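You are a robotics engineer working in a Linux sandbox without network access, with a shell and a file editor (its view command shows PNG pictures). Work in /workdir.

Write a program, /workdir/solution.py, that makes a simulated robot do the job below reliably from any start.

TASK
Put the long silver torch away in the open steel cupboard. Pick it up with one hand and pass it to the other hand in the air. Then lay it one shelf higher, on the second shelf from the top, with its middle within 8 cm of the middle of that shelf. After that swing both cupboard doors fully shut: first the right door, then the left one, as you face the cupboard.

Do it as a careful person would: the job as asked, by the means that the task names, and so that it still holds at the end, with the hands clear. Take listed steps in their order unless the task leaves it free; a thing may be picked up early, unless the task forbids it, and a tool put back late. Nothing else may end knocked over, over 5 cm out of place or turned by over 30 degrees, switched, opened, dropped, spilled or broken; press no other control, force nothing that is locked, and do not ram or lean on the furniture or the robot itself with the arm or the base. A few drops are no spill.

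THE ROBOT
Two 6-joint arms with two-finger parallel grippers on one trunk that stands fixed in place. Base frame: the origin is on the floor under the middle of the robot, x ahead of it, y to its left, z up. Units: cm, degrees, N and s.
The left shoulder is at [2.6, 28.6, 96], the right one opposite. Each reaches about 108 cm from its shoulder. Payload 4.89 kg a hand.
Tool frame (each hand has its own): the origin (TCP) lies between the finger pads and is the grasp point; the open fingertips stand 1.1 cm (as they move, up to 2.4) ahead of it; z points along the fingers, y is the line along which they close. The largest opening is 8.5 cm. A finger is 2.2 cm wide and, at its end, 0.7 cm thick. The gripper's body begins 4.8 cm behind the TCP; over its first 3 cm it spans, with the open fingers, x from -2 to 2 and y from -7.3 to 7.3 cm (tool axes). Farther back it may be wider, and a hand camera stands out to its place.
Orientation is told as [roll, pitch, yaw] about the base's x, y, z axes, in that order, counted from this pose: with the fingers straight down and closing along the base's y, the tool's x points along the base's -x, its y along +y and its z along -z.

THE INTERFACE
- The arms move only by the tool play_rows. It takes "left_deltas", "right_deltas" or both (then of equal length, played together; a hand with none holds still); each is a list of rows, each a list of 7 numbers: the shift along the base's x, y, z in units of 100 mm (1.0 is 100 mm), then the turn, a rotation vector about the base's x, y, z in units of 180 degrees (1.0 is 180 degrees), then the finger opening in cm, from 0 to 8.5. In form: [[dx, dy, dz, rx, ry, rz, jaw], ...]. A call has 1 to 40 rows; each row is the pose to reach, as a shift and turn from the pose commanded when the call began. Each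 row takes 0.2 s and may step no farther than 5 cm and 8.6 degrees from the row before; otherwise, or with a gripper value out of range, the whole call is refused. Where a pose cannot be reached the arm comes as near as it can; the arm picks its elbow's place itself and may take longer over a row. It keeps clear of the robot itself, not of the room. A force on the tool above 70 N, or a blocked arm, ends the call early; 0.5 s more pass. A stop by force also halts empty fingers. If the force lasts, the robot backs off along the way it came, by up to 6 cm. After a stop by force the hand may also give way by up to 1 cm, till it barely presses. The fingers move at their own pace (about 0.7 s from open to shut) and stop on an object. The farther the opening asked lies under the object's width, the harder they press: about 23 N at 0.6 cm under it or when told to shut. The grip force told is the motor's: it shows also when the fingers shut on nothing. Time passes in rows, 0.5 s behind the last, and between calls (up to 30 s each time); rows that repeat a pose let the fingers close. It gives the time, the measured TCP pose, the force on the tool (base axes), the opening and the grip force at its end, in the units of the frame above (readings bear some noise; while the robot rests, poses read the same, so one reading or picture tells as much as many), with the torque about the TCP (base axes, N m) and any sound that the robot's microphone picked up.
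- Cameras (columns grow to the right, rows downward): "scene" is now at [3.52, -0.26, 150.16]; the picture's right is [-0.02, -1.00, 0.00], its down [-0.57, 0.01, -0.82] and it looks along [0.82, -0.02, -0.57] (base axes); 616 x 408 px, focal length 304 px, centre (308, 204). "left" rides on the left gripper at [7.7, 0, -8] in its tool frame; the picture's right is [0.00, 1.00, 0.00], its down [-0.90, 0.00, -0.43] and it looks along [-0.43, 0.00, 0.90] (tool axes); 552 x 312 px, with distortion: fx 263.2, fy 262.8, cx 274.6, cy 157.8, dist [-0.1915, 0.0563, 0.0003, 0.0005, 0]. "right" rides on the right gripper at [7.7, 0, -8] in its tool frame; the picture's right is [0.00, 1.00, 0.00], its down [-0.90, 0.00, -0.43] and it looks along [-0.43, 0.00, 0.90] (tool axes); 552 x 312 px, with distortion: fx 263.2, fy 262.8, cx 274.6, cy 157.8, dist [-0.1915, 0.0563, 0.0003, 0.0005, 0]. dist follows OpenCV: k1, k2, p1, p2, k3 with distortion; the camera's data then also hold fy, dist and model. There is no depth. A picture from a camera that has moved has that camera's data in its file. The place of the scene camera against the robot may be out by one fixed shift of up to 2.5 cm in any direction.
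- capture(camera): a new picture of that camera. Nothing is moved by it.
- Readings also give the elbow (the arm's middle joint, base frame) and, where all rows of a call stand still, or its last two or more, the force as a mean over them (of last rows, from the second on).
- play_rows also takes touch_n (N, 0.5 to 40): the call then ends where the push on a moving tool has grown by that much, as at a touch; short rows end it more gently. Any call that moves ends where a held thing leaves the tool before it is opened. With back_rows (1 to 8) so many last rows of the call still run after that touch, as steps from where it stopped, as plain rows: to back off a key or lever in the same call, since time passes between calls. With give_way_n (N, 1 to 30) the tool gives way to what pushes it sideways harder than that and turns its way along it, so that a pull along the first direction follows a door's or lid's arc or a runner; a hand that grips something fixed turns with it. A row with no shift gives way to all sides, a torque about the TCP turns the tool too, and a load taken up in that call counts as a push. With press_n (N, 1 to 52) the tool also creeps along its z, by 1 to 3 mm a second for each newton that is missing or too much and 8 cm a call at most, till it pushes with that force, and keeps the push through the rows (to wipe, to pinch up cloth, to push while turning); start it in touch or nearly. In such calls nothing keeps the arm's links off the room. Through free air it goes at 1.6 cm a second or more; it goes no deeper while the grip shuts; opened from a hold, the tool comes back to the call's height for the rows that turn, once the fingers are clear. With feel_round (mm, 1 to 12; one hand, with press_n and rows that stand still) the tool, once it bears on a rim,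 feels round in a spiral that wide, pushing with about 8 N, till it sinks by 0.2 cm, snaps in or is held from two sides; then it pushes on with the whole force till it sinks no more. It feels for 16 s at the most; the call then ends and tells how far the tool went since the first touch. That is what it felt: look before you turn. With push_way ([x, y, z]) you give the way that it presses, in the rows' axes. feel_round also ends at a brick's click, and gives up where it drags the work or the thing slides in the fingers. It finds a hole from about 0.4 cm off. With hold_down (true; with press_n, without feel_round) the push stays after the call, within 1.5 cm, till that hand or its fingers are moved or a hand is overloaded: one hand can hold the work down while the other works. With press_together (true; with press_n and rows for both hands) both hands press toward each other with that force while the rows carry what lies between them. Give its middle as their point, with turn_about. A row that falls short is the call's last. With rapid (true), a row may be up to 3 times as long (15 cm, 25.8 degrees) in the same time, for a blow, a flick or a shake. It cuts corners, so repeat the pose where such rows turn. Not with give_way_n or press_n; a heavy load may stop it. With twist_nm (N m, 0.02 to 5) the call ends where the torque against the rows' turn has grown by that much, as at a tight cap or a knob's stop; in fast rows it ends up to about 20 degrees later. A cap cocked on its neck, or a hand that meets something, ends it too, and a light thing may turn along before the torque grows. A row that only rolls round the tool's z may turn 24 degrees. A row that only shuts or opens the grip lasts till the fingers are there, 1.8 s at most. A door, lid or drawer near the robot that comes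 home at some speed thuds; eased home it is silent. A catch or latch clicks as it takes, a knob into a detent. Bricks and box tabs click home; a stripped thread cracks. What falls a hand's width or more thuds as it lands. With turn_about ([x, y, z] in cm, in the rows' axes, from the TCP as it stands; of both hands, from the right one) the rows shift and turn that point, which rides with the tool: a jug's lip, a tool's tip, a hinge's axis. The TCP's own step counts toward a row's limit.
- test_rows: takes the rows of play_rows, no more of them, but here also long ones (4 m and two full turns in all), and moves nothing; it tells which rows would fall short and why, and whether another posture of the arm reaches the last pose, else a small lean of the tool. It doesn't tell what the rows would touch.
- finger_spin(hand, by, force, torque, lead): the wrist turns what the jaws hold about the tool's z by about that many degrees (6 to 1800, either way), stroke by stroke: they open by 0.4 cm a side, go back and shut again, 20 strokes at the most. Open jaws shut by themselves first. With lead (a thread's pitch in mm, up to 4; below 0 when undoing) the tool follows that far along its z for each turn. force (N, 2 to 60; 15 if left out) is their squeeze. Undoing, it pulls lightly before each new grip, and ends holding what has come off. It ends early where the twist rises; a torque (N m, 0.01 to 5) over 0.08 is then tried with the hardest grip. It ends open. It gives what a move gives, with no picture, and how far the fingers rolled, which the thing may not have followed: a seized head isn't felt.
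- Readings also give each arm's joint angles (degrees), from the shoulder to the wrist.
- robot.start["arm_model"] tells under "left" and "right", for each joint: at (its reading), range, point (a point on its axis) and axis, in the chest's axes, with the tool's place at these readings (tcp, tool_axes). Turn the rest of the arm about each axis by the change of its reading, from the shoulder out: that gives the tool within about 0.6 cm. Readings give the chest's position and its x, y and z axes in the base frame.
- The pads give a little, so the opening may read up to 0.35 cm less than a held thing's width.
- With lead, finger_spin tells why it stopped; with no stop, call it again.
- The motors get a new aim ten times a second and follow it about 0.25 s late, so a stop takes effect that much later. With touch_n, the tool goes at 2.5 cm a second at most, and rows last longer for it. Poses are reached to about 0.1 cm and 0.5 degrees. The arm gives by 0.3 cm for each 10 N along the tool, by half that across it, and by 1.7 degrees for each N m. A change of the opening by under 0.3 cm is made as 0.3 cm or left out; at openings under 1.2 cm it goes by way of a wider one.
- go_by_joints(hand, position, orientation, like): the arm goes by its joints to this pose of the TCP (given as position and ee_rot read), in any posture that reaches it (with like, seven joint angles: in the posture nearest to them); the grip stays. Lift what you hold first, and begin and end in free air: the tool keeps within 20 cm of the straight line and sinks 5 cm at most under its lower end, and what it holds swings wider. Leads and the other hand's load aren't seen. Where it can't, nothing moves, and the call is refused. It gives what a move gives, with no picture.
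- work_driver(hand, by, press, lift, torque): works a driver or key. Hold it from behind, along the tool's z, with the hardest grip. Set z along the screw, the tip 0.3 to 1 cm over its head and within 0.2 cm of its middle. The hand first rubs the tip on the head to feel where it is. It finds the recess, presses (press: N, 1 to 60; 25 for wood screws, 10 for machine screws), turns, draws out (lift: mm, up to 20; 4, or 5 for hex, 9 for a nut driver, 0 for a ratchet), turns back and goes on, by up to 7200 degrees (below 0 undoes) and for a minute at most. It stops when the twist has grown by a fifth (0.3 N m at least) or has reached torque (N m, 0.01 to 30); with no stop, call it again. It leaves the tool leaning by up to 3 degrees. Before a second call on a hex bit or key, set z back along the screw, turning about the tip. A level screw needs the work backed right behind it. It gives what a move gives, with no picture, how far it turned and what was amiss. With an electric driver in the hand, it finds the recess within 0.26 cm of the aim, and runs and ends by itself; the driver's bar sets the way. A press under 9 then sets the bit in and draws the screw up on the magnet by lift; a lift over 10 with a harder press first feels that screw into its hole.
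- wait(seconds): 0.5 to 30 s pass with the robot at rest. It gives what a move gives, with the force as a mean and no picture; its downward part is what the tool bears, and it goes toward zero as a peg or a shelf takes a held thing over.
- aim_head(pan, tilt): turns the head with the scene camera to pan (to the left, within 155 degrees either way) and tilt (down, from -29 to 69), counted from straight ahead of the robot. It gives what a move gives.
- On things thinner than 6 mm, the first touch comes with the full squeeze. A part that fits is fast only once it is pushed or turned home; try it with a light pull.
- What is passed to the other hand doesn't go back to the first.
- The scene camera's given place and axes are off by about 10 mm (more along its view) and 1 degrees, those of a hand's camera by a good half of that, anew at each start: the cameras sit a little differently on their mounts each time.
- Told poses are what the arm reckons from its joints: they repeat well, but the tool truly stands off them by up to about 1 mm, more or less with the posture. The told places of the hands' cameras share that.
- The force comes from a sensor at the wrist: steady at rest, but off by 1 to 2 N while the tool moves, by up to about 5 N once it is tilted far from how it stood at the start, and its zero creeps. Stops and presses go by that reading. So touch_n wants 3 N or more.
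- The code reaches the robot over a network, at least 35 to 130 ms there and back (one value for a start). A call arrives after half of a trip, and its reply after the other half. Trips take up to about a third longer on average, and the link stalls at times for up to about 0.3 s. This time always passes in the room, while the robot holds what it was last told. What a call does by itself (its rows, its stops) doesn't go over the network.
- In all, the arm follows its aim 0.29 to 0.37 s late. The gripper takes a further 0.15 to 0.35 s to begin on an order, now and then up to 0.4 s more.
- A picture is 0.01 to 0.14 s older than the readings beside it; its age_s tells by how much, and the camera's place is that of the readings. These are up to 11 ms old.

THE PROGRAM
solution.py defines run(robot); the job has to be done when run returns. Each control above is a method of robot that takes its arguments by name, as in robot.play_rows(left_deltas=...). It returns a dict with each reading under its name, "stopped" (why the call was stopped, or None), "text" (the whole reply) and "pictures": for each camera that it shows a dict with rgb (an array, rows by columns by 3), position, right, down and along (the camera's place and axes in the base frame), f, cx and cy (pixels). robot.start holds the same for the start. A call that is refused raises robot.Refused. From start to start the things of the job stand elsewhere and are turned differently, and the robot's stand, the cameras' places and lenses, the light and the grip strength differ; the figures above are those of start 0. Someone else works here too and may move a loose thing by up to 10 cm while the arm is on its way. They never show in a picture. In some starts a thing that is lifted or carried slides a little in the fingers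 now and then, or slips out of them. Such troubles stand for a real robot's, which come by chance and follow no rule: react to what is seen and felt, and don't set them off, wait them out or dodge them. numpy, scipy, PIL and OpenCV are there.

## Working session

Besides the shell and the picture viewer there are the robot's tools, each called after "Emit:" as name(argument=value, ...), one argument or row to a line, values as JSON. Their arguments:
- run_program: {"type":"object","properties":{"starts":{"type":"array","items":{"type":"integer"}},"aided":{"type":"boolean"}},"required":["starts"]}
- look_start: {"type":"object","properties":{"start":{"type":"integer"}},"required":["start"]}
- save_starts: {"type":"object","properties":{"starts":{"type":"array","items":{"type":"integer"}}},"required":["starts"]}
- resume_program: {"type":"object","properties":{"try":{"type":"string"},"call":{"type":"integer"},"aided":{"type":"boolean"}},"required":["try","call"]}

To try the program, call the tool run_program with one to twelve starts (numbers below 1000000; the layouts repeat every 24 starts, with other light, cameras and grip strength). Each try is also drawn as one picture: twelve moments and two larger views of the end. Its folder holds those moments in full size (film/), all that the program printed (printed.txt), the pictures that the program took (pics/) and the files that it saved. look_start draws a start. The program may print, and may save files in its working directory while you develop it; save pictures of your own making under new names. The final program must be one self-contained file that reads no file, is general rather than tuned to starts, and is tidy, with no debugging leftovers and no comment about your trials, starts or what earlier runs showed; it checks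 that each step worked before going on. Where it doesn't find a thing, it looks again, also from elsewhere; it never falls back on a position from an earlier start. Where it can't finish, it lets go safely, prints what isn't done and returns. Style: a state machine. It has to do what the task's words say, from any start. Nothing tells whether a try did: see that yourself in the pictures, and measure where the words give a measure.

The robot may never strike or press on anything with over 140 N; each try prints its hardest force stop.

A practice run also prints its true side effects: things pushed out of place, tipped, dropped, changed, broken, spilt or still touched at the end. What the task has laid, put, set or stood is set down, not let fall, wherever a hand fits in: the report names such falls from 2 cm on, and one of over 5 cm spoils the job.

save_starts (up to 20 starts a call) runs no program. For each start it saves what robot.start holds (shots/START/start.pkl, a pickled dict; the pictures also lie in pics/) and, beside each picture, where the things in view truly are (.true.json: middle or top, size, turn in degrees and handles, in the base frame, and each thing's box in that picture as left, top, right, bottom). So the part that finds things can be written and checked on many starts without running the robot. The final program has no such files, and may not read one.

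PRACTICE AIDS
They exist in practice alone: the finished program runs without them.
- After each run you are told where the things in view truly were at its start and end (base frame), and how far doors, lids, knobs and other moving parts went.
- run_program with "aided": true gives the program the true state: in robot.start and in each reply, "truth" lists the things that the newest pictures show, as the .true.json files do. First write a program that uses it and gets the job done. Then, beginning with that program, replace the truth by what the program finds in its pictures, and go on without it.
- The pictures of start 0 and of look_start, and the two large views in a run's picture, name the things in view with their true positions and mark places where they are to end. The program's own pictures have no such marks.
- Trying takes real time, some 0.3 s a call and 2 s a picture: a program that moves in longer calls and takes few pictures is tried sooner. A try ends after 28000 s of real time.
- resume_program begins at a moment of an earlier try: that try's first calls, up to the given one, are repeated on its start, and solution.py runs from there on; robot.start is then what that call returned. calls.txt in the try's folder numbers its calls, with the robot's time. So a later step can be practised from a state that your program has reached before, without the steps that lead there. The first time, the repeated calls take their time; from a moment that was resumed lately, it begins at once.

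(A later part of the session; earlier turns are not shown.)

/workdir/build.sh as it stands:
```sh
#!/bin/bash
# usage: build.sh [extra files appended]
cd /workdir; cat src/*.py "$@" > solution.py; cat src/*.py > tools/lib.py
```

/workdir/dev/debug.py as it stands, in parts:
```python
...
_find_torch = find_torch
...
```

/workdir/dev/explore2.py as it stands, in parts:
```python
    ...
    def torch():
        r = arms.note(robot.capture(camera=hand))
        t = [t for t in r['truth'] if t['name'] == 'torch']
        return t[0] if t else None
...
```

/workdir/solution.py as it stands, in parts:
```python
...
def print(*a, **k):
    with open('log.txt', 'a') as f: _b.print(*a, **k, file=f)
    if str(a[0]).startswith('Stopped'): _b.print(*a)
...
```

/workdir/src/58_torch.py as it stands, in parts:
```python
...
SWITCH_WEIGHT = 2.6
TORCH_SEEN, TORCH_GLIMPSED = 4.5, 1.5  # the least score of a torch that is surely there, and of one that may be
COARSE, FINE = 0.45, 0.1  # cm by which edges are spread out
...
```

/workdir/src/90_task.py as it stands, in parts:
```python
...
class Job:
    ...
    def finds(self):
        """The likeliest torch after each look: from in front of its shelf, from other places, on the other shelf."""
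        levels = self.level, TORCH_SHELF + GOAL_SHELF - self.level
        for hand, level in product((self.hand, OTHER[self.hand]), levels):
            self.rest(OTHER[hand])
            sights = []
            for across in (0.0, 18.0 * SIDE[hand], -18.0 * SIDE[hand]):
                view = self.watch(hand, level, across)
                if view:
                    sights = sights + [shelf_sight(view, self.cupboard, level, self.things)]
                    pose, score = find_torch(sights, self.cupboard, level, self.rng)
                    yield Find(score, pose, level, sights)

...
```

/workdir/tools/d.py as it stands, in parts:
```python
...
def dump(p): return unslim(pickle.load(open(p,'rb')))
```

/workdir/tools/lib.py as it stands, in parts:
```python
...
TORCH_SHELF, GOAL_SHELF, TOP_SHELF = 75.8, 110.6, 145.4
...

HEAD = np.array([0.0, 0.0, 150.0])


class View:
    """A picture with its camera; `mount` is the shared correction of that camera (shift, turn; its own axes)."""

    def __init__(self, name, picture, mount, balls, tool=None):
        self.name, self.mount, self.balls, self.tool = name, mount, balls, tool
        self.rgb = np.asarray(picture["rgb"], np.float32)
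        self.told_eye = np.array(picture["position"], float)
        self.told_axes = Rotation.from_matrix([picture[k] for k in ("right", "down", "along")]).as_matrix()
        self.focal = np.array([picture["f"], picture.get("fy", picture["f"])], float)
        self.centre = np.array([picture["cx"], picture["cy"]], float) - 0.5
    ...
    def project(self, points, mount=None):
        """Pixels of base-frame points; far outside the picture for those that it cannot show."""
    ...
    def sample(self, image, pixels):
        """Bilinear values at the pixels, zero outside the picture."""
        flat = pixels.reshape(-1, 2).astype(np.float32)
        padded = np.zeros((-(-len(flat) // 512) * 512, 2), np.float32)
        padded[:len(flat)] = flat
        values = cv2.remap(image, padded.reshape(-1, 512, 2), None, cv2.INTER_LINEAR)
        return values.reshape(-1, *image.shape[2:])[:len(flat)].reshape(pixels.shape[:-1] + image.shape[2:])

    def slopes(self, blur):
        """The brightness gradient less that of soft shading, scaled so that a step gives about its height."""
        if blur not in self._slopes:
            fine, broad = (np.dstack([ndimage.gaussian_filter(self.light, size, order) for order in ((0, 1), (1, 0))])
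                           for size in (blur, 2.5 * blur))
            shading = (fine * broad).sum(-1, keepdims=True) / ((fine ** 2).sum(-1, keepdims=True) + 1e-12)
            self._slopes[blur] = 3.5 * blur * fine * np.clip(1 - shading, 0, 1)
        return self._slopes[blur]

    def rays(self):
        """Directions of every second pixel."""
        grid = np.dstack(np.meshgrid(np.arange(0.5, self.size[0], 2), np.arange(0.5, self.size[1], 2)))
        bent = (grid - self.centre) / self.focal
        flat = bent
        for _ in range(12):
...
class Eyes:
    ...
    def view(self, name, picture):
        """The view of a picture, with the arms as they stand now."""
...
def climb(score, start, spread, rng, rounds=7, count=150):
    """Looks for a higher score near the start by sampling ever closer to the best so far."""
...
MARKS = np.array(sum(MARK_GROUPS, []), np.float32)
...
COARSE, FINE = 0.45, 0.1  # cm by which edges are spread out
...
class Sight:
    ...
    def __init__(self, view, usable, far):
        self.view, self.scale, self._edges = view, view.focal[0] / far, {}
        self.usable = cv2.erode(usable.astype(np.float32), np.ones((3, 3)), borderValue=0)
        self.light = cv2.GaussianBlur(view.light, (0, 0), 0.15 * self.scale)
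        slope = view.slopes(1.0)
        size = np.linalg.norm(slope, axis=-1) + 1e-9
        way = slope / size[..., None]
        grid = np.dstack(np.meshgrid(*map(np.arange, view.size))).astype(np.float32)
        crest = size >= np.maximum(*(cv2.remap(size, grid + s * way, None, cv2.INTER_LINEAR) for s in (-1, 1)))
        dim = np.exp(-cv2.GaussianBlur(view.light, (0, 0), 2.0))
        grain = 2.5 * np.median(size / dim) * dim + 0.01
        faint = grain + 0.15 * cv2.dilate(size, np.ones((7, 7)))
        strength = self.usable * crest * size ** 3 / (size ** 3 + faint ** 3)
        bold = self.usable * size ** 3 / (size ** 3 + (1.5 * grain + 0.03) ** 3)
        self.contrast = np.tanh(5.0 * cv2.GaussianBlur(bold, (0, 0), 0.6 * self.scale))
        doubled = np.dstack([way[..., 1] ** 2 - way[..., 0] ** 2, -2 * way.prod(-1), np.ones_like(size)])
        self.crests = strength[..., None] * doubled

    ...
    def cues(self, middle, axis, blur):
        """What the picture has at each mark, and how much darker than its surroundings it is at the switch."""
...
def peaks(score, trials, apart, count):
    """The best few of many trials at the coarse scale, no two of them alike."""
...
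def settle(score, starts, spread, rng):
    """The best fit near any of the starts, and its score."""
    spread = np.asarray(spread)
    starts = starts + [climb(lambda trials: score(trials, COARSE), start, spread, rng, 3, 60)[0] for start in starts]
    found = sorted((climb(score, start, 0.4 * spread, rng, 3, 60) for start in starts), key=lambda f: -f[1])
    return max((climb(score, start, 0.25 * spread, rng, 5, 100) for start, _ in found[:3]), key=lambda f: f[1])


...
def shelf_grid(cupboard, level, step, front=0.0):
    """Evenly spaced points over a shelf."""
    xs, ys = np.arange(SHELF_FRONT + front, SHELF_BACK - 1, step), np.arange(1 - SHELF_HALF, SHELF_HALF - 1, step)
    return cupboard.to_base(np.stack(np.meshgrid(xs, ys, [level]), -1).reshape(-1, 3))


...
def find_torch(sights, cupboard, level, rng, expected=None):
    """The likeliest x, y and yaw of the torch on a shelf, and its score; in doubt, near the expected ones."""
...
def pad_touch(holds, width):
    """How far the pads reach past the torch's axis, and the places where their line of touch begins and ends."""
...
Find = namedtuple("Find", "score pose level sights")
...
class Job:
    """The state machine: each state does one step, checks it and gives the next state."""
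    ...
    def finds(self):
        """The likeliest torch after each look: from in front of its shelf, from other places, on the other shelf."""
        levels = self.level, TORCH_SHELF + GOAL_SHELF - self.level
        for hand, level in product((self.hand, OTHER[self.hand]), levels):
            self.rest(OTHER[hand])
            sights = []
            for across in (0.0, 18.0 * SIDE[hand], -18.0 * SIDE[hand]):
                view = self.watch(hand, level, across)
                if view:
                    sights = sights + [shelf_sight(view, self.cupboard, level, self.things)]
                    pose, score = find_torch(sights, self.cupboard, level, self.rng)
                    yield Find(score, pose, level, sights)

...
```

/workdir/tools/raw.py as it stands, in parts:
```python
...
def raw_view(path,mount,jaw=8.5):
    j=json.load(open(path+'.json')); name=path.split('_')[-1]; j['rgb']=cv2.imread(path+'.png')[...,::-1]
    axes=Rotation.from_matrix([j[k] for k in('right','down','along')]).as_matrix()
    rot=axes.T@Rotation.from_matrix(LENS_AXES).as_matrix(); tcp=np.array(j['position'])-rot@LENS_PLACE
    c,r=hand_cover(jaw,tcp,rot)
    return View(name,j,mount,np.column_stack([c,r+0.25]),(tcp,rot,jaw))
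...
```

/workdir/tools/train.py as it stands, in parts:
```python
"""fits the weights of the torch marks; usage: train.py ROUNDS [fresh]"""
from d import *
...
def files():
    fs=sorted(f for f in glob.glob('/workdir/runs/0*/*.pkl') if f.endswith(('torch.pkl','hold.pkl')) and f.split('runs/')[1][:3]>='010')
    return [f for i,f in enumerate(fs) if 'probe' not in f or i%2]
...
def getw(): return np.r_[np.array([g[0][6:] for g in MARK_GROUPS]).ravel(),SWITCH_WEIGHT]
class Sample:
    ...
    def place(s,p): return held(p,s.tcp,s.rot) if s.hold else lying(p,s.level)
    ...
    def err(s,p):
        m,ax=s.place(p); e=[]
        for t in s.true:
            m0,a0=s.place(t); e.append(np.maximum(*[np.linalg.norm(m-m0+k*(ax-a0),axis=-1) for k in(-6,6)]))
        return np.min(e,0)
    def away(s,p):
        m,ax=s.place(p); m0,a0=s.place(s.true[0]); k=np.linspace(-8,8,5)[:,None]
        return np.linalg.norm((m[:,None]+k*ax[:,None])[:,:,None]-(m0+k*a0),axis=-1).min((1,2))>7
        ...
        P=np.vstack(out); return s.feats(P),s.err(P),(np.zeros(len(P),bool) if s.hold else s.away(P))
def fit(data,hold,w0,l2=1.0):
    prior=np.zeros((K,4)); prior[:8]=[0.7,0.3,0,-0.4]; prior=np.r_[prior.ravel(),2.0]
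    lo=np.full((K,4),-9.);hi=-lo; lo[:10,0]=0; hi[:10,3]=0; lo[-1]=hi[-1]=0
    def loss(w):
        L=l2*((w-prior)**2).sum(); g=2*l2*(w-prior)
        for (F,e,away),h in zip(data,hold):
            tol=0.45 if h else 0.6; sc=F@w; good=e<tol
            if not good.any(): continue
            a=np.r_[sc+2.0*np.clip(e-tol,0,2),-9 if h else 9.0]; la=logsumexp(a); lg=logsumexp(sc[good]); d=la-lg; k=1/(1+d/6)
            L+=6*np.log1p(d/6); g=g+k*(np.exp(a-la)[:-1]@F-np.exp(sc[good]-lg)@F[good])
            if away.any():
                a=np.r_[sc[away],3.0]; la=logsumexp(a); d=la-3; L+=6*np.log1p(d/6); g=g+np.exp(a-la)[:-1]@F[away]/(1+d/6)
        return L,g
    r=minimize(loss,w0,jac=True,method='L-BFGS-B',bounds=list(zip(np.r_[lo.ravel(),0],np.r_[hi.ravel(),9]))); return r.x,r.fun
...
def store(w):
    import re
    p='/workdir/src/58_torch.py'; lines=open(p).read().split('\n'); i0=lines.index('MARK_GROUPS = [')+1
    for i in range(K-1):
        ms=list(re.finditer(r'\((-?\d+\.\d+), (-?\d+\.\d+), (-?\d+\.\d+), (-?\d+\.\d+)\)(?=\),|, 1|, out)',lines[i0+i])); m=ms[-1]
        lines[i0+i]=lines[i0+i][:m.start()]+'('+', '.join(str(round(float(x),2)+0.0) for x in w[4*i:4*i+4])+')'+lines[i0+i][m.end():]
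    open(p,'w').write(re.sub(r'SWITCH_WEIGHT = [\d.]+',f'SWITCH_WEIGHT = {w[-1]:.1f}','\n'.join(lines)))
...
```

```bash
cd /workdir && python -c "print(repr(75.8+110.6-110.6), repr(75.8+110.6-75.8))"; grep -n "== level\|== worked\|== GOAL_SHELF\|\[level\]\|== thing.low" solution.py | cut -c1-150
```

```text
75.79999999999998 110.59999999999998
364:        out = [self.block(SHELF_FRONT - spare, SHELF_BACK, -half, half, z - SHELF_LIP, z - 2.3 * (z == worked))
971:    return cupboard.to_base(np.stack(np.meshgrid(xs, ys, [level]), -1).reshape(-1, 3))
984:        if thing.low == level:
1051:    radius, outer, height = ROUND_THINGS[level]
1087:                          for new in things if new.rounding and new.low == thing.low)
1709:        self.stowed = self.laid and self.level == GOAL_SHELF and self.off_goal(self.pose) < GOAL_TOLERANCE
```

```bash
cd /workdir && python - <<'EOF'
p='src/90_task.py'; s=open(p).read()
s=s.replace("levels = self.level, TORCH_SHELF + GOAL_SHELF - self.level","levels = sorted((TORCH_SHELF, GOAL_SHELF), key=lambda level: level != self.level)")
open(p,'w').write(s)
EOF
./build.sh; cd tools; cat > lows.py <<'EOF'
from train import *
import multiprocessing as mp
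def one(f):
    s=Sample(f)
    if not s.ok: return None
    g=s.sights[0]; v=g.view; rng=np.random.default_rng(0)
    p,sc=max((climb(s.score,t,[0.2,0.2,0.02],rng,3,40) for t in s.true),key=lambda r:r[1])
    c,_=g.cues(*s.place(p[None]),FINE); bare=(c[0,:,3]*MARKS[:,9]).sum()
    size=np.linalg.norm(v.slopes(1.0),axis=-1)
    return s.f,v.name,float(sc),float(bare),float(np.median(size)),float(np.median(v.rgb)),g.scale,s.level
if __name__=='__main__':
    cv2.setNumThreads(1)
    with mp.Pool(2) as pool: R=[r for r in pool.map(one,[f for f in files() if 'torch' in f],4) if r]
    A=np.array([r[2:] for r in R]); print(len(R)); print(np.percentile(A,[0,5,25,50,75,95,100],axis=0).round(4).tolist())
    for r in sorted(R,key=lambda r:r[2])[:14]: print(r[0],r[1],np.round(r[2:],3).tolist())
    print([ (r[0][:14],r[1],round(r[4],4),round(r[2])) for r in sorted(R,key=lambda r:-r[4])[:14]])
EOF
export OMP_NUM_THREADS=1 OPENBLAS_NUM_THREADS=1; python lows.py
```

```text
291
[[-1.7466, -32.8197, 0.004, 43.0, 6.713, 75.8], [3.931, -31.9173, 0.0055, 52.0, 7.0788, 75.8], [8.9193, -25.77, 0.0074, 61.0, 7.4376, 75.8], [12.4752, -22.748, 0.0125, 71.0, 9.7948, 75.8], [15.5614, -19.498, 0.0184, 81.0, 11.8868, 75.8], [19.684, -12.3879, 0.0267, 98.0, 15.3941, 110.6], [23.128, -6.92, 0.0396, 128.0, 17.5467, 110.6]]
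017_start0/12_find_torch right [-1.747, -28.248, 0.021, 65.0, 7.287, 75.8]
017_start0/06_find_torch right [-0.429, -28.212, 0.023, 58.0, 7.282, 75.8]
015_start50/08_find_torch left [0.113, -32.76, 0.018, 84.0, 8.299, 110.6]
016_start55/02_find_torch right [0.578, -19.642, 0.025, 88.0, 8.734, 75.8]
016_start54/09_find_torch left [1.441, -24.461, 0.023, 65.0, 11.006, 110.6]
011_start27/06_refind_torch left [1.543, -12.389, 0.027, 61.0, 17.547, 110.6]
014_start44/09_find_torch right [2.212, -20.853, 0.007, 111.0, 13.924, 75.8]
016_start57/05_find_torch right [2.216, -9.309, 0.011, 77.0, 7.247, 75.8]
015_start50/10_find_torch left [2.505, -32.611, 0.022, 71.0, 6.915, 110.6]
012_start38/02_refind_torch right [2.569, -10.02, 0.027, 70.0, 10.473, 75.8]
016_start57/07_find_torch right [2.888, -9.26, 0.01, 78.0, 11.472, 75.8]
016_start55/03_find_torch right [3.307, -15.61, 0.024, 94.0, 10.933, 75.8]
015_start50/09_find_torch left [3.402, -31.098, 0.02, 77.0, 6.921, 110.6]
017_start0/11_find_torch right [3.882, -25.77, 0.022, 60.0, 7.259, 75.8]
[('010_start20/01', 'left', 0.0396, 14), ('019_start65/01', 'left', 0.0388, 9), ('012_start31/01', 'right', 0.0352, 6), ('010_start20/02', 'left', 0.0347, 10), ('017_start1/01_', 'left', 0.0338, 14), ('016_start62/01', 'left', 0.0334, 12), ('012_start33/01', 'right', 0.0331, 8), ('017_start1/05_', 'left', 0.0323, 13), ('012_start33/02', 'right', 0.0294, 10), ('012_start38/01', 'left', 0.0282, 14), ('012_start31/02', 'right', 0.0282, 7), ('012_start40/01', 'left', 0.0279, 6), ('011_start27/06', 'left', 0.0271, 2), ('017_start1/13_', 'left', 0.027, 7)]
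```

```bash
cd /workdir/tools && cat > feat.py <<'EOF'
from raw import *
import lib
def crests(view,usable,blur,k=2.5,floor=0.01):
    slope=view.slopes(blur); size=np.linalg.norm(slope,axis=-1)+1e-9; way=slope/size[...,None]
    grid=np.dstack(np.meshgrid(*map(np.arange,view.size))).astype(np.float32)
    crest=size>=np.maximum(*(cv2.remap(size,grid+s*way,None,cv2.INTER_LINEAR) for s in(-1,1)))
    dim=np.exp(-cv2.GaussianBlur(view.light,(0,0),2.0)); grain=k*np.median(size/dim)*dim+floor
    faint=grain+0.15*cv2.dilate(size,np.ones((7,7)))
    return usable*crest*size**3/(size**3+faint**3)
def denoised(v,k):
    import copy
    g=v.rgb.mean(2); sig=1.48*np.median(np.abs(g-cv2.GaussianBlur(g,(0,0),2.0)))
    d=cv2.fastNlMeansDenoising((g*64).astype(np.uint16),h=[float(k*sig*64)],templateWindowSize=7,searchWindowSize=15,normType=cv2.NORM_L1).astype(np.float32)/64
    o=copy.copy(v); o.light=np.log(d+12); o._slopes={}; return o
if __name__=='__main__':
    a,out,true=dump(sorted(glob.glob('/workdir/runs/019_start65/*torch.pkl'))[0]); cup,things=a[1],a[3]; mount=a[0][0].mount
    V=[(raw_view(f'/workdir/runs/018_start65/pics/{n}_left',mount),np.array([96.6,-0.8,112.6])) for n in('090','095')]
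    for f in('017_start0/12','015_start50/08','016_start54/09'):
        a,out,true=dump(f'/workdir/runs/{f}_find_torch.pkl'); V.append((a[0][0],np.array(true[0])))
    rows=[]
    for v,c in V:
        p=v.project(c).astype(int); x0=np.clip(p[0]-100,0,v.size[0]-200); y0=np.clip(p[1]-100,0,v.size[1]-200); cr=lambda im:im[y0:y0+200,x0:x0+200]
        t0=time.time(); d=denoised(v,1.2); print(time.time()-t0); m=np.median(cr(v.light))
        sc=v.focal[0]/np.linalg.norm(c-v.eye); l=v.light; blob=np.abs(cv2.GaussianBlur(l,(0,0),0.35*sc)-cv2.GaussianBlur(l,(0,0),1.2*sc))
        rows.append(np.hstack([cr(x) for x in(0.5+(v.light-m)*1.2,0.5+(d.light-m)*1.2,crests(v,1,1.0),crests(v,1,2.0),crests(d,1,1.0),crests(d,1,1.5,floor=0.007),np.tanh((blob/0.04)**2))]))
    cv2.imwrite('/workdir/pics/m.png',(255*np.clip(np.vstack(rows),0,1)).astype(np.uint8))
EOF
python feat.py
```

```text
0.15272903442382812
0.15021657943725586
0.1549999713897705
0.09652328491210938
0.12207436561584473
```

View /workdir/pics/m.png

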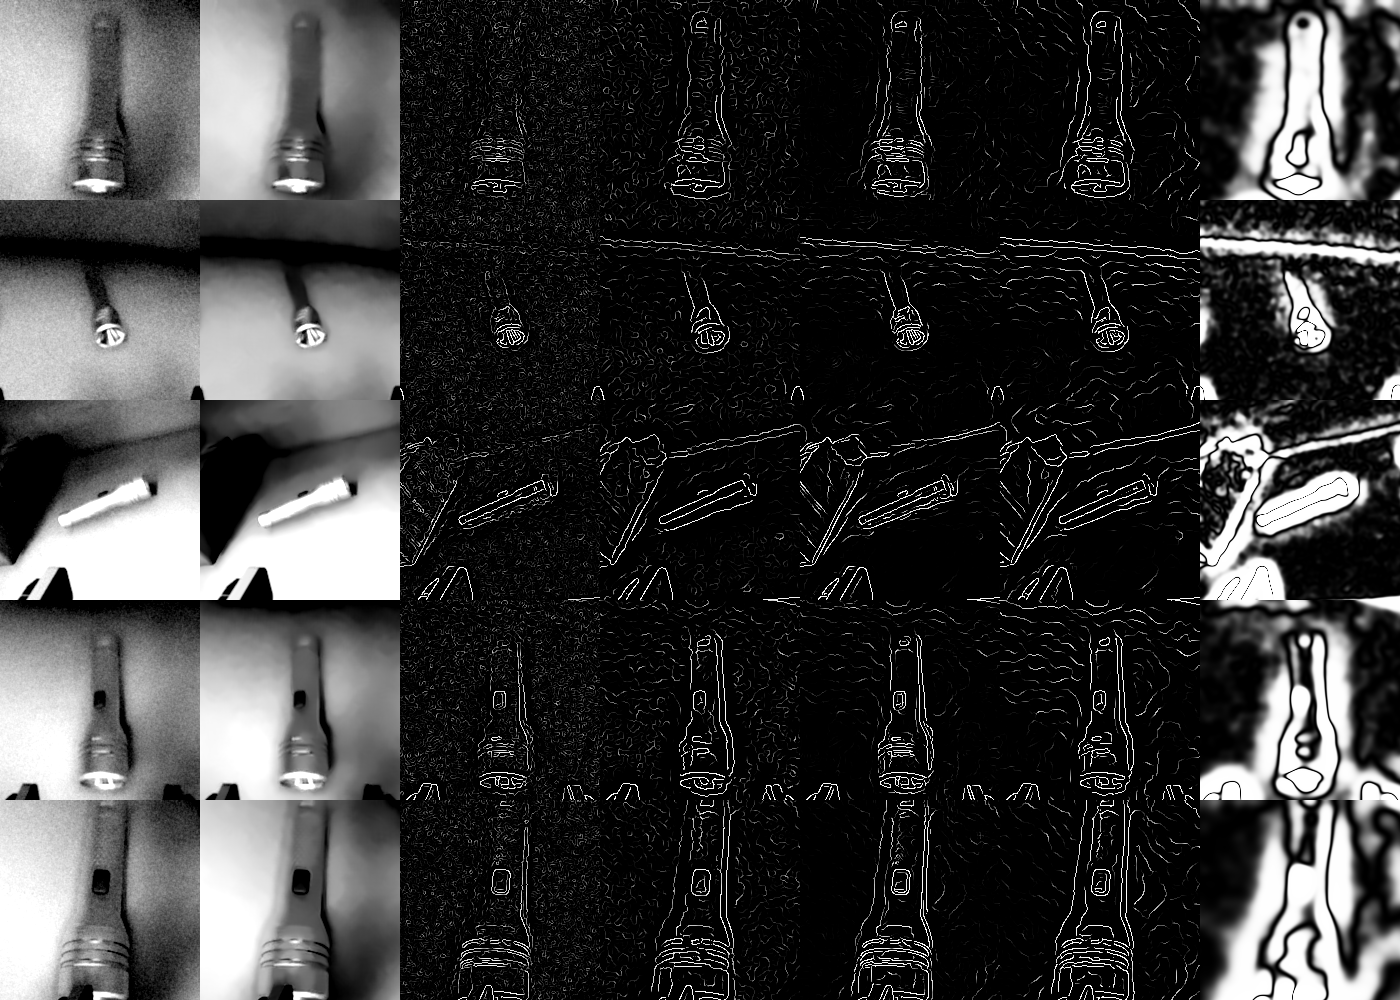

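```bash
cd /workdir && python - <<'EOF'
def edit(name, pairs):
    p = f'/workdir/src/{name}.py'; s = open(p).read()
    for old, new in pairs:
        assert s.count(old) == 1, (name, s.count(old), old)
        s = s.replace(old, new)
    open(p, 'w').write(s)
edit('50_view',[('''        """The brightness gradient less that of soft shading, scaled so that a step gives about its height."""
        if blur not in self._slopes:
            fine, broad = (np.dstack([ndimage.gaussian_filter(self.light, size, order) for order in ((0, 1), (1, 0))])
                           for size in (blur, 2.5 * blur))
            shading = (fine * broad).sum(-1, keepdims=True) / ((fine ** 2).sum(-1, keepdims=True) + 1e-12)
            self._slopes[blur] = 3.5 * blur * fine * np.clip(1 - shading, 0, 1)
        return self._slopes[blur]
''','''        if blur not in self._slopes:
            self._slopes[blur] = edge_slopes(self.light, blur)
        return self._slopes[blur]

    def calm_light(self):
        """The brightness with the grain taken out."""
        grey = self.rgb.mean(2)
        grain = np.median(np.abs(grey - cv2.GaussianBlur(grey, (0, 0), 2.0))) + 0.05
        calm = cv2.fastNlMeansDenoising((64 * grey).astype(np.uint16), h=[float(CALMING * 64 * grain)],
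                                        templateWindowSize=7, searchWindowSize=15, normType=cv2.NORM_L1)
        return np.log(calm.astype(np.float32) / 64 + 12.0)
'''),('''HEAD = np.array([0.0, 0.0, 150.0])

''','''HEAD = np.array([0.0, 0.0, 150.0])
CALMING = 1.8  # how strongly grain is smoothed away


def edge_slopes(light, blur):
    """The brightness gradient less that of soft shading, scaled so that a step gives about its height."""
    fine, broad = (np.dstack([ndimage.gaussian_filter(light, size, order) for order in ((0, 1), (1, 0))])
                   for size in (blur, 2.5 * blur))
    shading = (fine * broad).sum(-1, keepdims=True) / ((fine ** 2).sum(-1, keepdims=True) + 1e-12)
    return 3.5 * blur * fine * np.clip(1 - shading, 0, 1)

''')])
edit('58_torch',[('''        self.light = cv2.GaussianBlur(view.light, (0, 0), 0.15 * self.scale)
        slope = view.slopes(1.0)
''','''        light = view.calm_light()
        self.light = cv2.GaussianBlur(light, (0, 0), 0.15 * self.scale)
        slope = edge_slopes(light, 1.0)
'''),("dim = np.exp(-cv2.GaussianBlur(view.light, (0, 0), 2.0))","dim = np.exp(-cv2.GaussianBlur(light, (0, 0), 2.0))")])
EOF
./build.sh; cd tools; mkdir -p ../runs/018_extra; python - <<'EOF'
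from raw import *
a,out,true=dump(sorted(glob.glob('/workdir/runs/019_start65/*torch.pkl'))[0]); cup,things=a[1],a[3]; mount=a[0][0].mount
for n in('090','095','099','102'):
    v=raw_view(f'/workdir/runs/018_start65/pics/{n}_left',mount,6.4 if n=='090' else 8.5)
    d=dict(v.__dict__); d['_slopes']={}; d['rgb']=v.rgb.astype(np.uint8); d.pop('light')
    pickle.dump([[[('View',d)],('Cupboard',cup.__dict__),GOAL_SHELF,[list(t) for t in things]],[None,None],[[96.6,-0.8,112.1],-169.0,180,None]],open(f'/workdir/runs/018_extra/{n}_find_torch.pkl','wb'))
EOF
cat > ev.py <<'EOF'
"""end-to-end check of the finders: ev.py CALMING... (0 = no smoothing)"""
from train import *
import multiprocessing as mp
calm0=View.calm_light
def one(job):
    f,k=job; lib.CALMING=k; View.calm_light=calm0 if k else (lambda s:s.light)
    s=Sample(f)
    if not s.ok: return None
    rng=np.random.default_rng(0)
    if s.hold:
        exp=s.true[0]+np.random.default_rng(len(f)+sum(map(ord,f))).normal(size=3)*[0.7,0.4,0.08]
        def score(h,blur=FINE): return s.score(h,blur)-2.5*np.log1p((((h-exp)/[0.6,0.4,0.06])**2).sum(-1))
        H=np.stack(np.meshgrid(np.arange(-9.0,9.1,0.8),np.arange(-2.4,2.5,0.6),exp[2]+np.radians(np.arange(-100.0,101.0,5.0))),-1).reshape(-1,3)
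        p,sc=settle(score,peaks(score,H[pad_touch(H,4.0)[0]>0],[1.7,1.3,0.2],4)+[exp],[0.6,0.4,0.06],rng)
        return s.f,1,float(s.err(p[None])[0]),float(sc),0
    p,sc=find_torch(s.sights,s.cup,s.level,rng)
    g=shelf_grid(s.cup,s.level+2,0.9,-1); v=s.sights[0].view; b=v.sample(s.sights[0].contrast*s.sights[0].usable,v.project(g)); g=g[np.argsort(-b)[:1500]]
    g=np.column_stack([np.tile(g[:,:2],(4,1)),rng.uniform(-3.2,3.2,4*len(g))]); g=g[s.away(g)]; ab=-9
    if len(g)>50:
        q,ab=settle(lambda P,bl=FINE:s.score(P,bl)-99*~s.away(P),peaks(s.score,g,[3,3,.5],3),[.7,.7,.08],rng)
    return s.f,0,float(s.err(p[None])[0]),float(sc),float(ab)
if __name__=='__main__':
    cv2.setNumThreads(1)
    for k in map(float,sys.argv[1:]):
        with mp.Pool(2) as pool: R=[r for r in pool.map(one,[(f,k) for f in files()],4) if r]
        A=np.array([r[1:] for r in R]); print('calming',k)
        for h in(0,1):
            a=A[A[:,0]==h]; print('  ','hold ' if h else 'shelf',len(a),'err',np.percentile(a[:,1],[50,80,90,95,98,100]),(a[:,1]>1).sum(),(a[:,1]>2).sum(),'score',np.percentile(a[:,2],[0,1,5,25,50]),'' if h else ('absent',np.percentile(a[:,3],[50,90,97,100])))
        print('   low',[(r[0][4:-11].replace('start',''),round(r[3],1),round(r[2],1)) for r in sorted(R,key=lambda r:r[3]) if not r[1]][:8])
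        print('   false',[(r[0][4:-11].replace('start',''),round(r[4],1)) for r in sorted(R,key=lambda r:-r[4])][:6],flush=True)
EOF
export OMP_NUM_THREADS=1 OPENBLAS_NUM_THREADS=1; nohup python ev.py 0 1.8 1.2 > /tmp/ev.txt 2>&1 &
sleep 570; cat /tmp/ev.txt
```

```text
(no output)
```

```bash
sleep 575; cat /tmp/ev.txt
```

```text
calming 0.0
   shelf 295 err [ 0.26  0.42  0.52  0.65  1.92 51.6 ] 11 5 score [ 0.02  0.63  3.04  8.97 12.5 ] ('absent', array([0.3 , 1.18, 1.97, 3.4 ]))
   hold  202 err [0.4  0.68 0.96 1.15 1.49 3.16] 17 1 score [-3.84  0.51  3.45  8.18 12.92] 
   low [('extra/095', 0.0, 51.6), ('50/08', 0.1, 30.2), ('extra/090', 0.1, 29.6), ('55/02', 0.7, 0.2), ('0/12', 0.8, 1.9), ('27/02_r', 1.0, 14.7), ('extra/102', 1.5, 0.4), ('54/09', 1.5, 0.3)]
   false [('29/09_r', 3.4), ('53/02', 3.3), ('50/04', 3.2), ('65/02', 2.9), ('5/04', 2.9), ('50/03', 2.6)]
```

```bash
sleep 578; cat /tmp/ev.txt | tail -n +6
```

```text
calming 1.8
   shelf 295 err [ 0.28  0.46  0.54  0.72  1.26 46.02] 12 4 score [ 1.44  4.48  8.06 13.16 16.22] ('absent', array([0.64, 2.05, 3.1 , 3.87]))
   hold  202 err [0.39 0.7  0.95 1.28 1.51 3.18] 17 1 score [ 0.24  4.35  6.15 11.57 15.59] 
   low [('27/02_r', 1.4, 14.7), ('extra/090', 2.0, 46.0), ('57/07', 4.0, 0.6), ('57/04', 4.5, 11.1), ('57/05', 4.8, 0.4), ('49/04', 5.1, 23.0), ('27/06_r', 5.2, 0.3), ('0/12', 6.4, 1.3)]
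   false [('57/06', 3.9), ('65/02', 3.6), ('41/02_r', 3.4), ('53/02', 3.4), ('58/03', 3.4), ('50/04', 3.4)]
```

```bash
sleep 560; cat /tmp/ev.txt | tail -n +11
```

```text
calming 1.2
   shelf 295 err [ 0.28  0.45  0.57  0.71  1.23 14.72] 10 3 score [ 1.44  4.61  8.32 13.58 16.54] ('absent', array([0.52, 2.02, 3.06, 3.76]))
   hold  202 err [0.41 0.73 0.96 1.27 1.51 3.2 ] 20 1 score [ 0.3   4.56  6.23 11.98 15.49] 
   low [('27/02_r', 1.4, 14.7), ('57/07', 3.7, 0.8), ('extra/090', 4.4, 0.3), ('57/05', 4.6, 0.4), ('57/04', 5.2, 10.9), ('49/04', 5.4, 12.7), ('0/12', 5.4, 1.3), ('27/06_r', 6.0, 0.3)]
   false [('58/03', 3.8), ('65/02', 3.6), ('57/06', 3.6), ('53/02', 3.4), ('44/07', 3.4), ('41/02_r', 3.4)]
```

```bash
cd /workdir && sed -i 's/^CALMING = 1.8 /CALMING = 1.4 /' src/50_view.py && ./build.sh && cp src/58_torch.py /tmp/58_old.py && cd tools && python - <<'EOF'
s=open('train.py').read()
s=s.replace("prior=np.zeros((K,4)); prior[:8]=[0.7,0.3,0,-0.4]; prior=np.r_[prior.ravel(),2.0]","prior=W0").replace("def fit(data,hold,w0,l2=1.0):","W0=getw()\ndef fit(data,hold,w0,l2=6.0):")
open('train.py','w').write(s)
EOF
export OMP_NUM_THREADS=1 OPENBLAS_NUM_THREADS=1; nohup sh -c "python train.py 5 | cut -c1-700 | grep -v '^\[(' > /tmp/train.txt 2>&1; cd ..; ./build.sh; cd tools; python ev.py 1.4 > /tmp/ev2.txt 2>&1" > /dev/null 2>&1 &
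sleep 575; cat /tmp/train.txt
```

```text
(no output)
```

```bash
sleep 578; cat /tmp/train.txt
```

```text
(no output)
```

```bash
for i in $(seq 57); do [ -s /tmp/ev2.txt ] && break; sleep 10; done; cat /tmp/ev2.txt
```

```text
(no output)
```

```bash
cat /tmp/train.txt; ps aux | grep -E "train|ev.py" | grep -v grep | cut -c1-140; for i in $(seq 55); do [ -s /tmp/ev2.txt ] && break; sleep 10; done; cat /tmp/ev2.txt
```

```text
round 0 mined
  shelf 295 [0.27 0.43 0.57 0.71 1.5 ] 9 top [ 3.35  8.37 13.49 16.44]
  hold  202 [ 0.51  1.    1.57  2.33 18.85] 40 top [ 6.6  10.28 15.25 18.76]
  absent [0.75 2.28 2.72 3.47]
loss 540.8
round 1 mined
  shelf 295 [ 0.31  0.5   0.66  0.81 43.61] 9 top [ 0.22  6.34 11.34 14.41]
  hold  202 [ 0.54  1.22  1.75  4.3  16.97] 50 top [ 4.86 10.4  15.13 19.01]
  absent [0.22 0.99 1.87 3.6 ]
loss 647.6
round 2 mined
  shelf 295 [ 0.28  0.45  0.52  0.64 49.52] 9 top [ 0.    5.62 10.64 13.61]
  hold  202 [ 0.53  0.97  1.37  2.25 17.9 ] 37 top [ 4.41  8.61 13.81 17.  ]
  absent [0.06 0.78 1.37 2.49]
loss 743.3
round 3 mined
  shelf 295 [ 0.29  0.45  0.55  0.63 25.75] 6 top [ 0.04  5.31 10.09 13.13]
  hold  202 [ 0.52  1.03  1.63  3.14 22.27] 44 top [ 4.31  8.69 12.94 16.26]
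  absent [0.07 0.7  1.11 2.76]
loss 805.6
round 4 mined
  shelf 295 [ 0.28  0.45  0.56  0.66 26.8 ] 6 top [ 0.03  5.32  9.84 12.84]
  hold  202 [ 0.51  0.98  1.36  1.91 17.99] 38 top [ 4.71  8.44 13.09 16.26]
  absent [0.09 0.74 1.2  2.48]
loss 849.6
  shelf 295 [ 0.29  0.45  0.56  0.68 25.75] 7 top [ 0.05  5.21  9.83 12.58]
  hold  202 [ 0.54  1.03  1.58  3.39 22.27] 44 top [ 5.11  8.81 13.18 16.12]
  absent [0.26 1.06 1.59 2.95]
body [ 1.07 -0.46  0.55 -0.6 ]; cone [ 0.27  0.06  0.6  -0.32]; head [ 0.65 -0.09  0.25 -0.44]; grooves [ 0.17  0.48  0.65 -0.68]; headrim [ 0.95  0.27 -0.61 -0.21]; tailrim [ 0.78  0.32  0.13 -0.43]; headface [ 0.68  0.17  0.64 -0.85]; tailface [ 0.8  -0.29  0.46 -0.3 ]; lens [ 0.    0.8   0.61 -0.74]; step [ 0.5   0.35 -0.3  -0.08]; knurl [ 0.36 -0.31  0.58  0.02]; smooth [-0.13 -0.49  0.3   0.17]; beside [-0.34  0.01 -0.48 -0.29]; beyond [-0.64 -0.62 -0.17  0.03] switch 2.862556667976959
calming 1.4
   shelf 295 err [ 0.29  0.46  0.57  0.71  1.23 43.26] 10 4 score [ 0.03  2.58  5.07 10.06 12.78] ('absent', array([0.1 , 0.96, 1.55, 2.52]))
   hold  202 err [0.41 0.76 1.03 1.28 1.53 3.23] 21 1 score [-0.5   2.49  4.51  9.12 13.  ] 
   low [('extra/090', 0.0, 43.3), ('27/02_r', 0.1, 23.5), ('27/06_r', 1.2, 0.4), ('57/07', 2.7, 0.6), ('57/05', 3.1, 0.4), ('30/02_r', 3.2, 0.1), ('0/12', 3.4, 1.4), ('57/10', 3.9, 0.6)]
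   false [('65/02', 2.5), ('50/04', 2.2), ('5/04', 2.2), ('57/08', 2.0), ('59/06', 2.0), ('53/02', 1.8)]
```

```bash
cd /workdir && cp /tmp/58_old.py src/58_torch.py && python - <<'EOF'
def edit(name, pairs):
    p = f'/workdir/src/{name}.py'; s = open(p).read()
    for old, new in pairs:
        assert s.count(old) == 1, (name, s.count(old), old)
        s = s.replace(old, new)
    open(p, 'w').write(s)
edit('58_torch',[("TORCH_SEEN, TORCH_GLIMPSED = 4.5, 1.5","TORCH_SEEN, TORCH_GLIMPSED = 5.0, 2.0")])
edit('90_task',[("yield Find(score, pose, level, sights)","yield Find(score / np.sqrt(len(sights)), pose, level, sights)")])
EOF
grep -n "calm_light\|CALMING" src/*.py | cut -c1-120; ./build.sh dev/debug.py; cat > dev/other.py <<'EOF'

# ---- dev-only: begin the searches on the wrong shelf
_finds = Job.finds
def _finds2(self):
    self.level = TORCH_SHELF if self.laid else GOAL_SHELF
    return _finds(self)
Job.finds = _finds2
def review(self):
    return self.search
Job.review = review
EOF
./build.sh dev/debug.py dev/other.py
```

```text
src/50_view.py:6:CALMING = 1.4  # how strongly grain is smoothed away
src/50_view.py:72:    def calm_light(self):
src/50_view.py:76:        calm = cv2.fastNlMeansDenoising((64 * grey).astype(np.uint16), h=[float(CALMING * 64 * grain)]
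src/58_torch.py:100:        light = view.calm_light()
```

Emit:
run_program(
  starts=[65,20,31,33],
  aided=true,
)

```text
start 65: the program ran to its end; ended at 373 s after 136 calls; force stops 0; side effects: none; picture: runs/021_start65/film.png
truly, at the start (base frame, cm): torch middle [83.6, 8.9, 78.1], turned 159.0 degrees; second supply cupboard shelf top [98.5, 0.0, 110.6], turned -90.0 degrees; right supply cupboard door middle [53.8, -45.2, 92.0], turned to 100.0 degrees (shut 0.0, open 105.0); left supply cupboard door middle [53.8, 45.2, 92.0], turned to 100.0 degrees (shut 0.0, open 105.0)
truly, at the end (base frame, cm): torch middle [97.2, 0.8, 112.7], turned 7.0 degrees; second supply cupboard shelf top [98.5, 0.0, 110.6], turned -90.0 degrees; right supply cupboard door middle [75.7, -21.2, 92.0], turned to -0.0 degrees (shut 0.0, open 105.0); left supply cupboard door middle [75.7, 21.2, 92.0], turned to -0.0 degrees (shut 0.0, open 105.0)
truly, parts that move: right supply cupboard door turns from 0 (shut) to 105 (open) degrees: 100 at the start, 0 to 100 on the way, -0 at the end; left supply cupboard door turns from 0 (shut) to 105 (open) degrees: 100 at the start, -0 to 100 on the way, -0 at the end

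start 20: the program ran to its end; ended at 590 s after 214 calls; force stops 0; side effects: none; picture: runs/021_start20/film.png
truly, at the start (base frame, cm): torch middle [112.2, 34.6, 78.1], turned 139.0 degrees; second supply cupboard shelf top [108.5, 30.0, 110.6], turned -90.0 degrees; right supply cupboard door middle [63.8, -15.2, 92.0], turned to 100.0 degrees (shut 0.0, open 105.0); left supply cupboard door middle [63.8, 75.2, 92.0], turned to 100.0 degrees (shut 0.0, open 105.0)
truly, at the end (base frame, cm): torch middle [107.5, 29.9, 112.7], turned -33.0 degrees; second supply cupboard shelf top [108.5, 30.0, 110.6], turned -90.0 degrees; right supply cupboard door middle [85.7, 8.8, 92.0], turned to -0.0 degrees (shut 0.0, open 105.0); left supply cupboard door middle [85.7, 51.2, 92.0], turned to -0.0 degrees (shut 0.0, open 105.0)
truly, parts that move: right supply cupboard door turns from 0 (shut) to 105 (open) degrees: 100 at the start, 0 to 105 on the way, -0 at the end; left supply cupboard door turns from 0 (shut) to 105 (open) degrees: 100 at the start, -0 to 100 on the way, -0 at the end

start 31: the program ran to its end; ended at 380 s after 130 calls; force stops 0; side effects: none; picture: runs/021_start31/film.png
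truly, at the start (base frame, cm): torch middle [78.8, 11.9, 78.1], turned 180.0 degrees; second supply cupboard shelf top [93.5, 0.0, 110.6], turned -90.0 degrees; right supply cupboard door middle [48.8, -45.2, 92.0], turned to 100.0 degrees (shut 0.0, open 105.0); left supply cupboard door middle [48.8, 45.2, 92.0], turned to 100.0 degrees (shut 0.0, open 105.0)
truly, at the end (base frame, cm): torch middle [92.3, 0.6, 112.7], turned 3.0 degrees; right supply cupboard door middle [70.7, -21.2, 92.0], turned to -0.0 degrees (shut 0.0, open 105.0); left supply cupboard door middle [70.7, 21.2, 92.0], turned to -0.0 degrees (shut 0.0, open 105.0)
truly, parts that move: right supply cupboard door turns from 0 (shut) to 105 (open) degrees: 100 at the start, 0 to 100 on the way, -0 at the end; left supply cupboard door turns from 0 (shut) to 105 (open) degrees: 100 at the start, -0 to 100 on the way, -0 at the end

start 33: the program ran to its end; ended at 361 s after 132 calls; force stops 0; side effects: none; picture: runs/021_start33/film.png
truly, at the start (base frame, cm): torch middle [103.5, -4.8, 78.1], turned -118.0 degrees; second supply cupboard shelf top [98.5, 0.0, 110.6], turned -90.0 degrees; right supply cupboard door middle [53.8, -45.2, 92.0], turned to 100.0 degrees (shut 0.0, open 105.0); left supply cupboard door middle [53.8, 45.2, 92.0], turned to 100.0 degrees (shut 0.0, open 105.0); masking tape middle [85.4, 22.1, 116.8], turned -78.0 degrees; masking tape middle [85.4, 22.1, 114.3], turned -78.0 degrees
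truly, at the end (base frame, cm): torch middle [97.4, -2.8, 112.6], turned 4.0 degrees; second supply cupboard shelf top [98.5, 0.0, 110.6], turned -90.0 degrees; right supply cupboard door middle [75.7, -21.2, 92.0], turned to -0.0 degrees (shut 0.0, open 105.0); left supply cupboard door middle [75.7, 21.2, 92.0], turned to -0.0 degrees (shut 0.0, open 105.0)
truly, parts that move: right supply cupboard door turns from 0 (shut) to 105 (open) degrees: 100 at the start, 0 to 100 on the way, -0 at the end; left supply cupboard door turns from 0 (shut) to 105 (open) degrees: 100 at the start, -0 to 100 on the way, -0 at the end
```

```bash
cd /workdir && ./build.sh && awk 'length>120' solution.py | wc -l && wc -l solution.py && grep -n -i "dev-only\|debug\|trial\|TODO" solution.py | head
```

```text
0
1923 solution.py
684:        trials = best + rng.normal(size=(count, len(best))) @ shape
685:        trials[0] = best
686:        values = score(trials)
688:        best, top = trials[order[0]], values[order[0]]
689:        elite = trials[order[:count // 10]] - best
957:def peaks(score, trials, apart, count):
958:    """The best few of many trials at the coarse scale, no two of them alike."""
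959:    scores = np.concatenate([score(part, COARSE) for part in np.array_split(trials, len(trials) // 1500 + 1)])
962:        out.append(trials[scores.argmax()])
963:        off = trials - out[-1]
```

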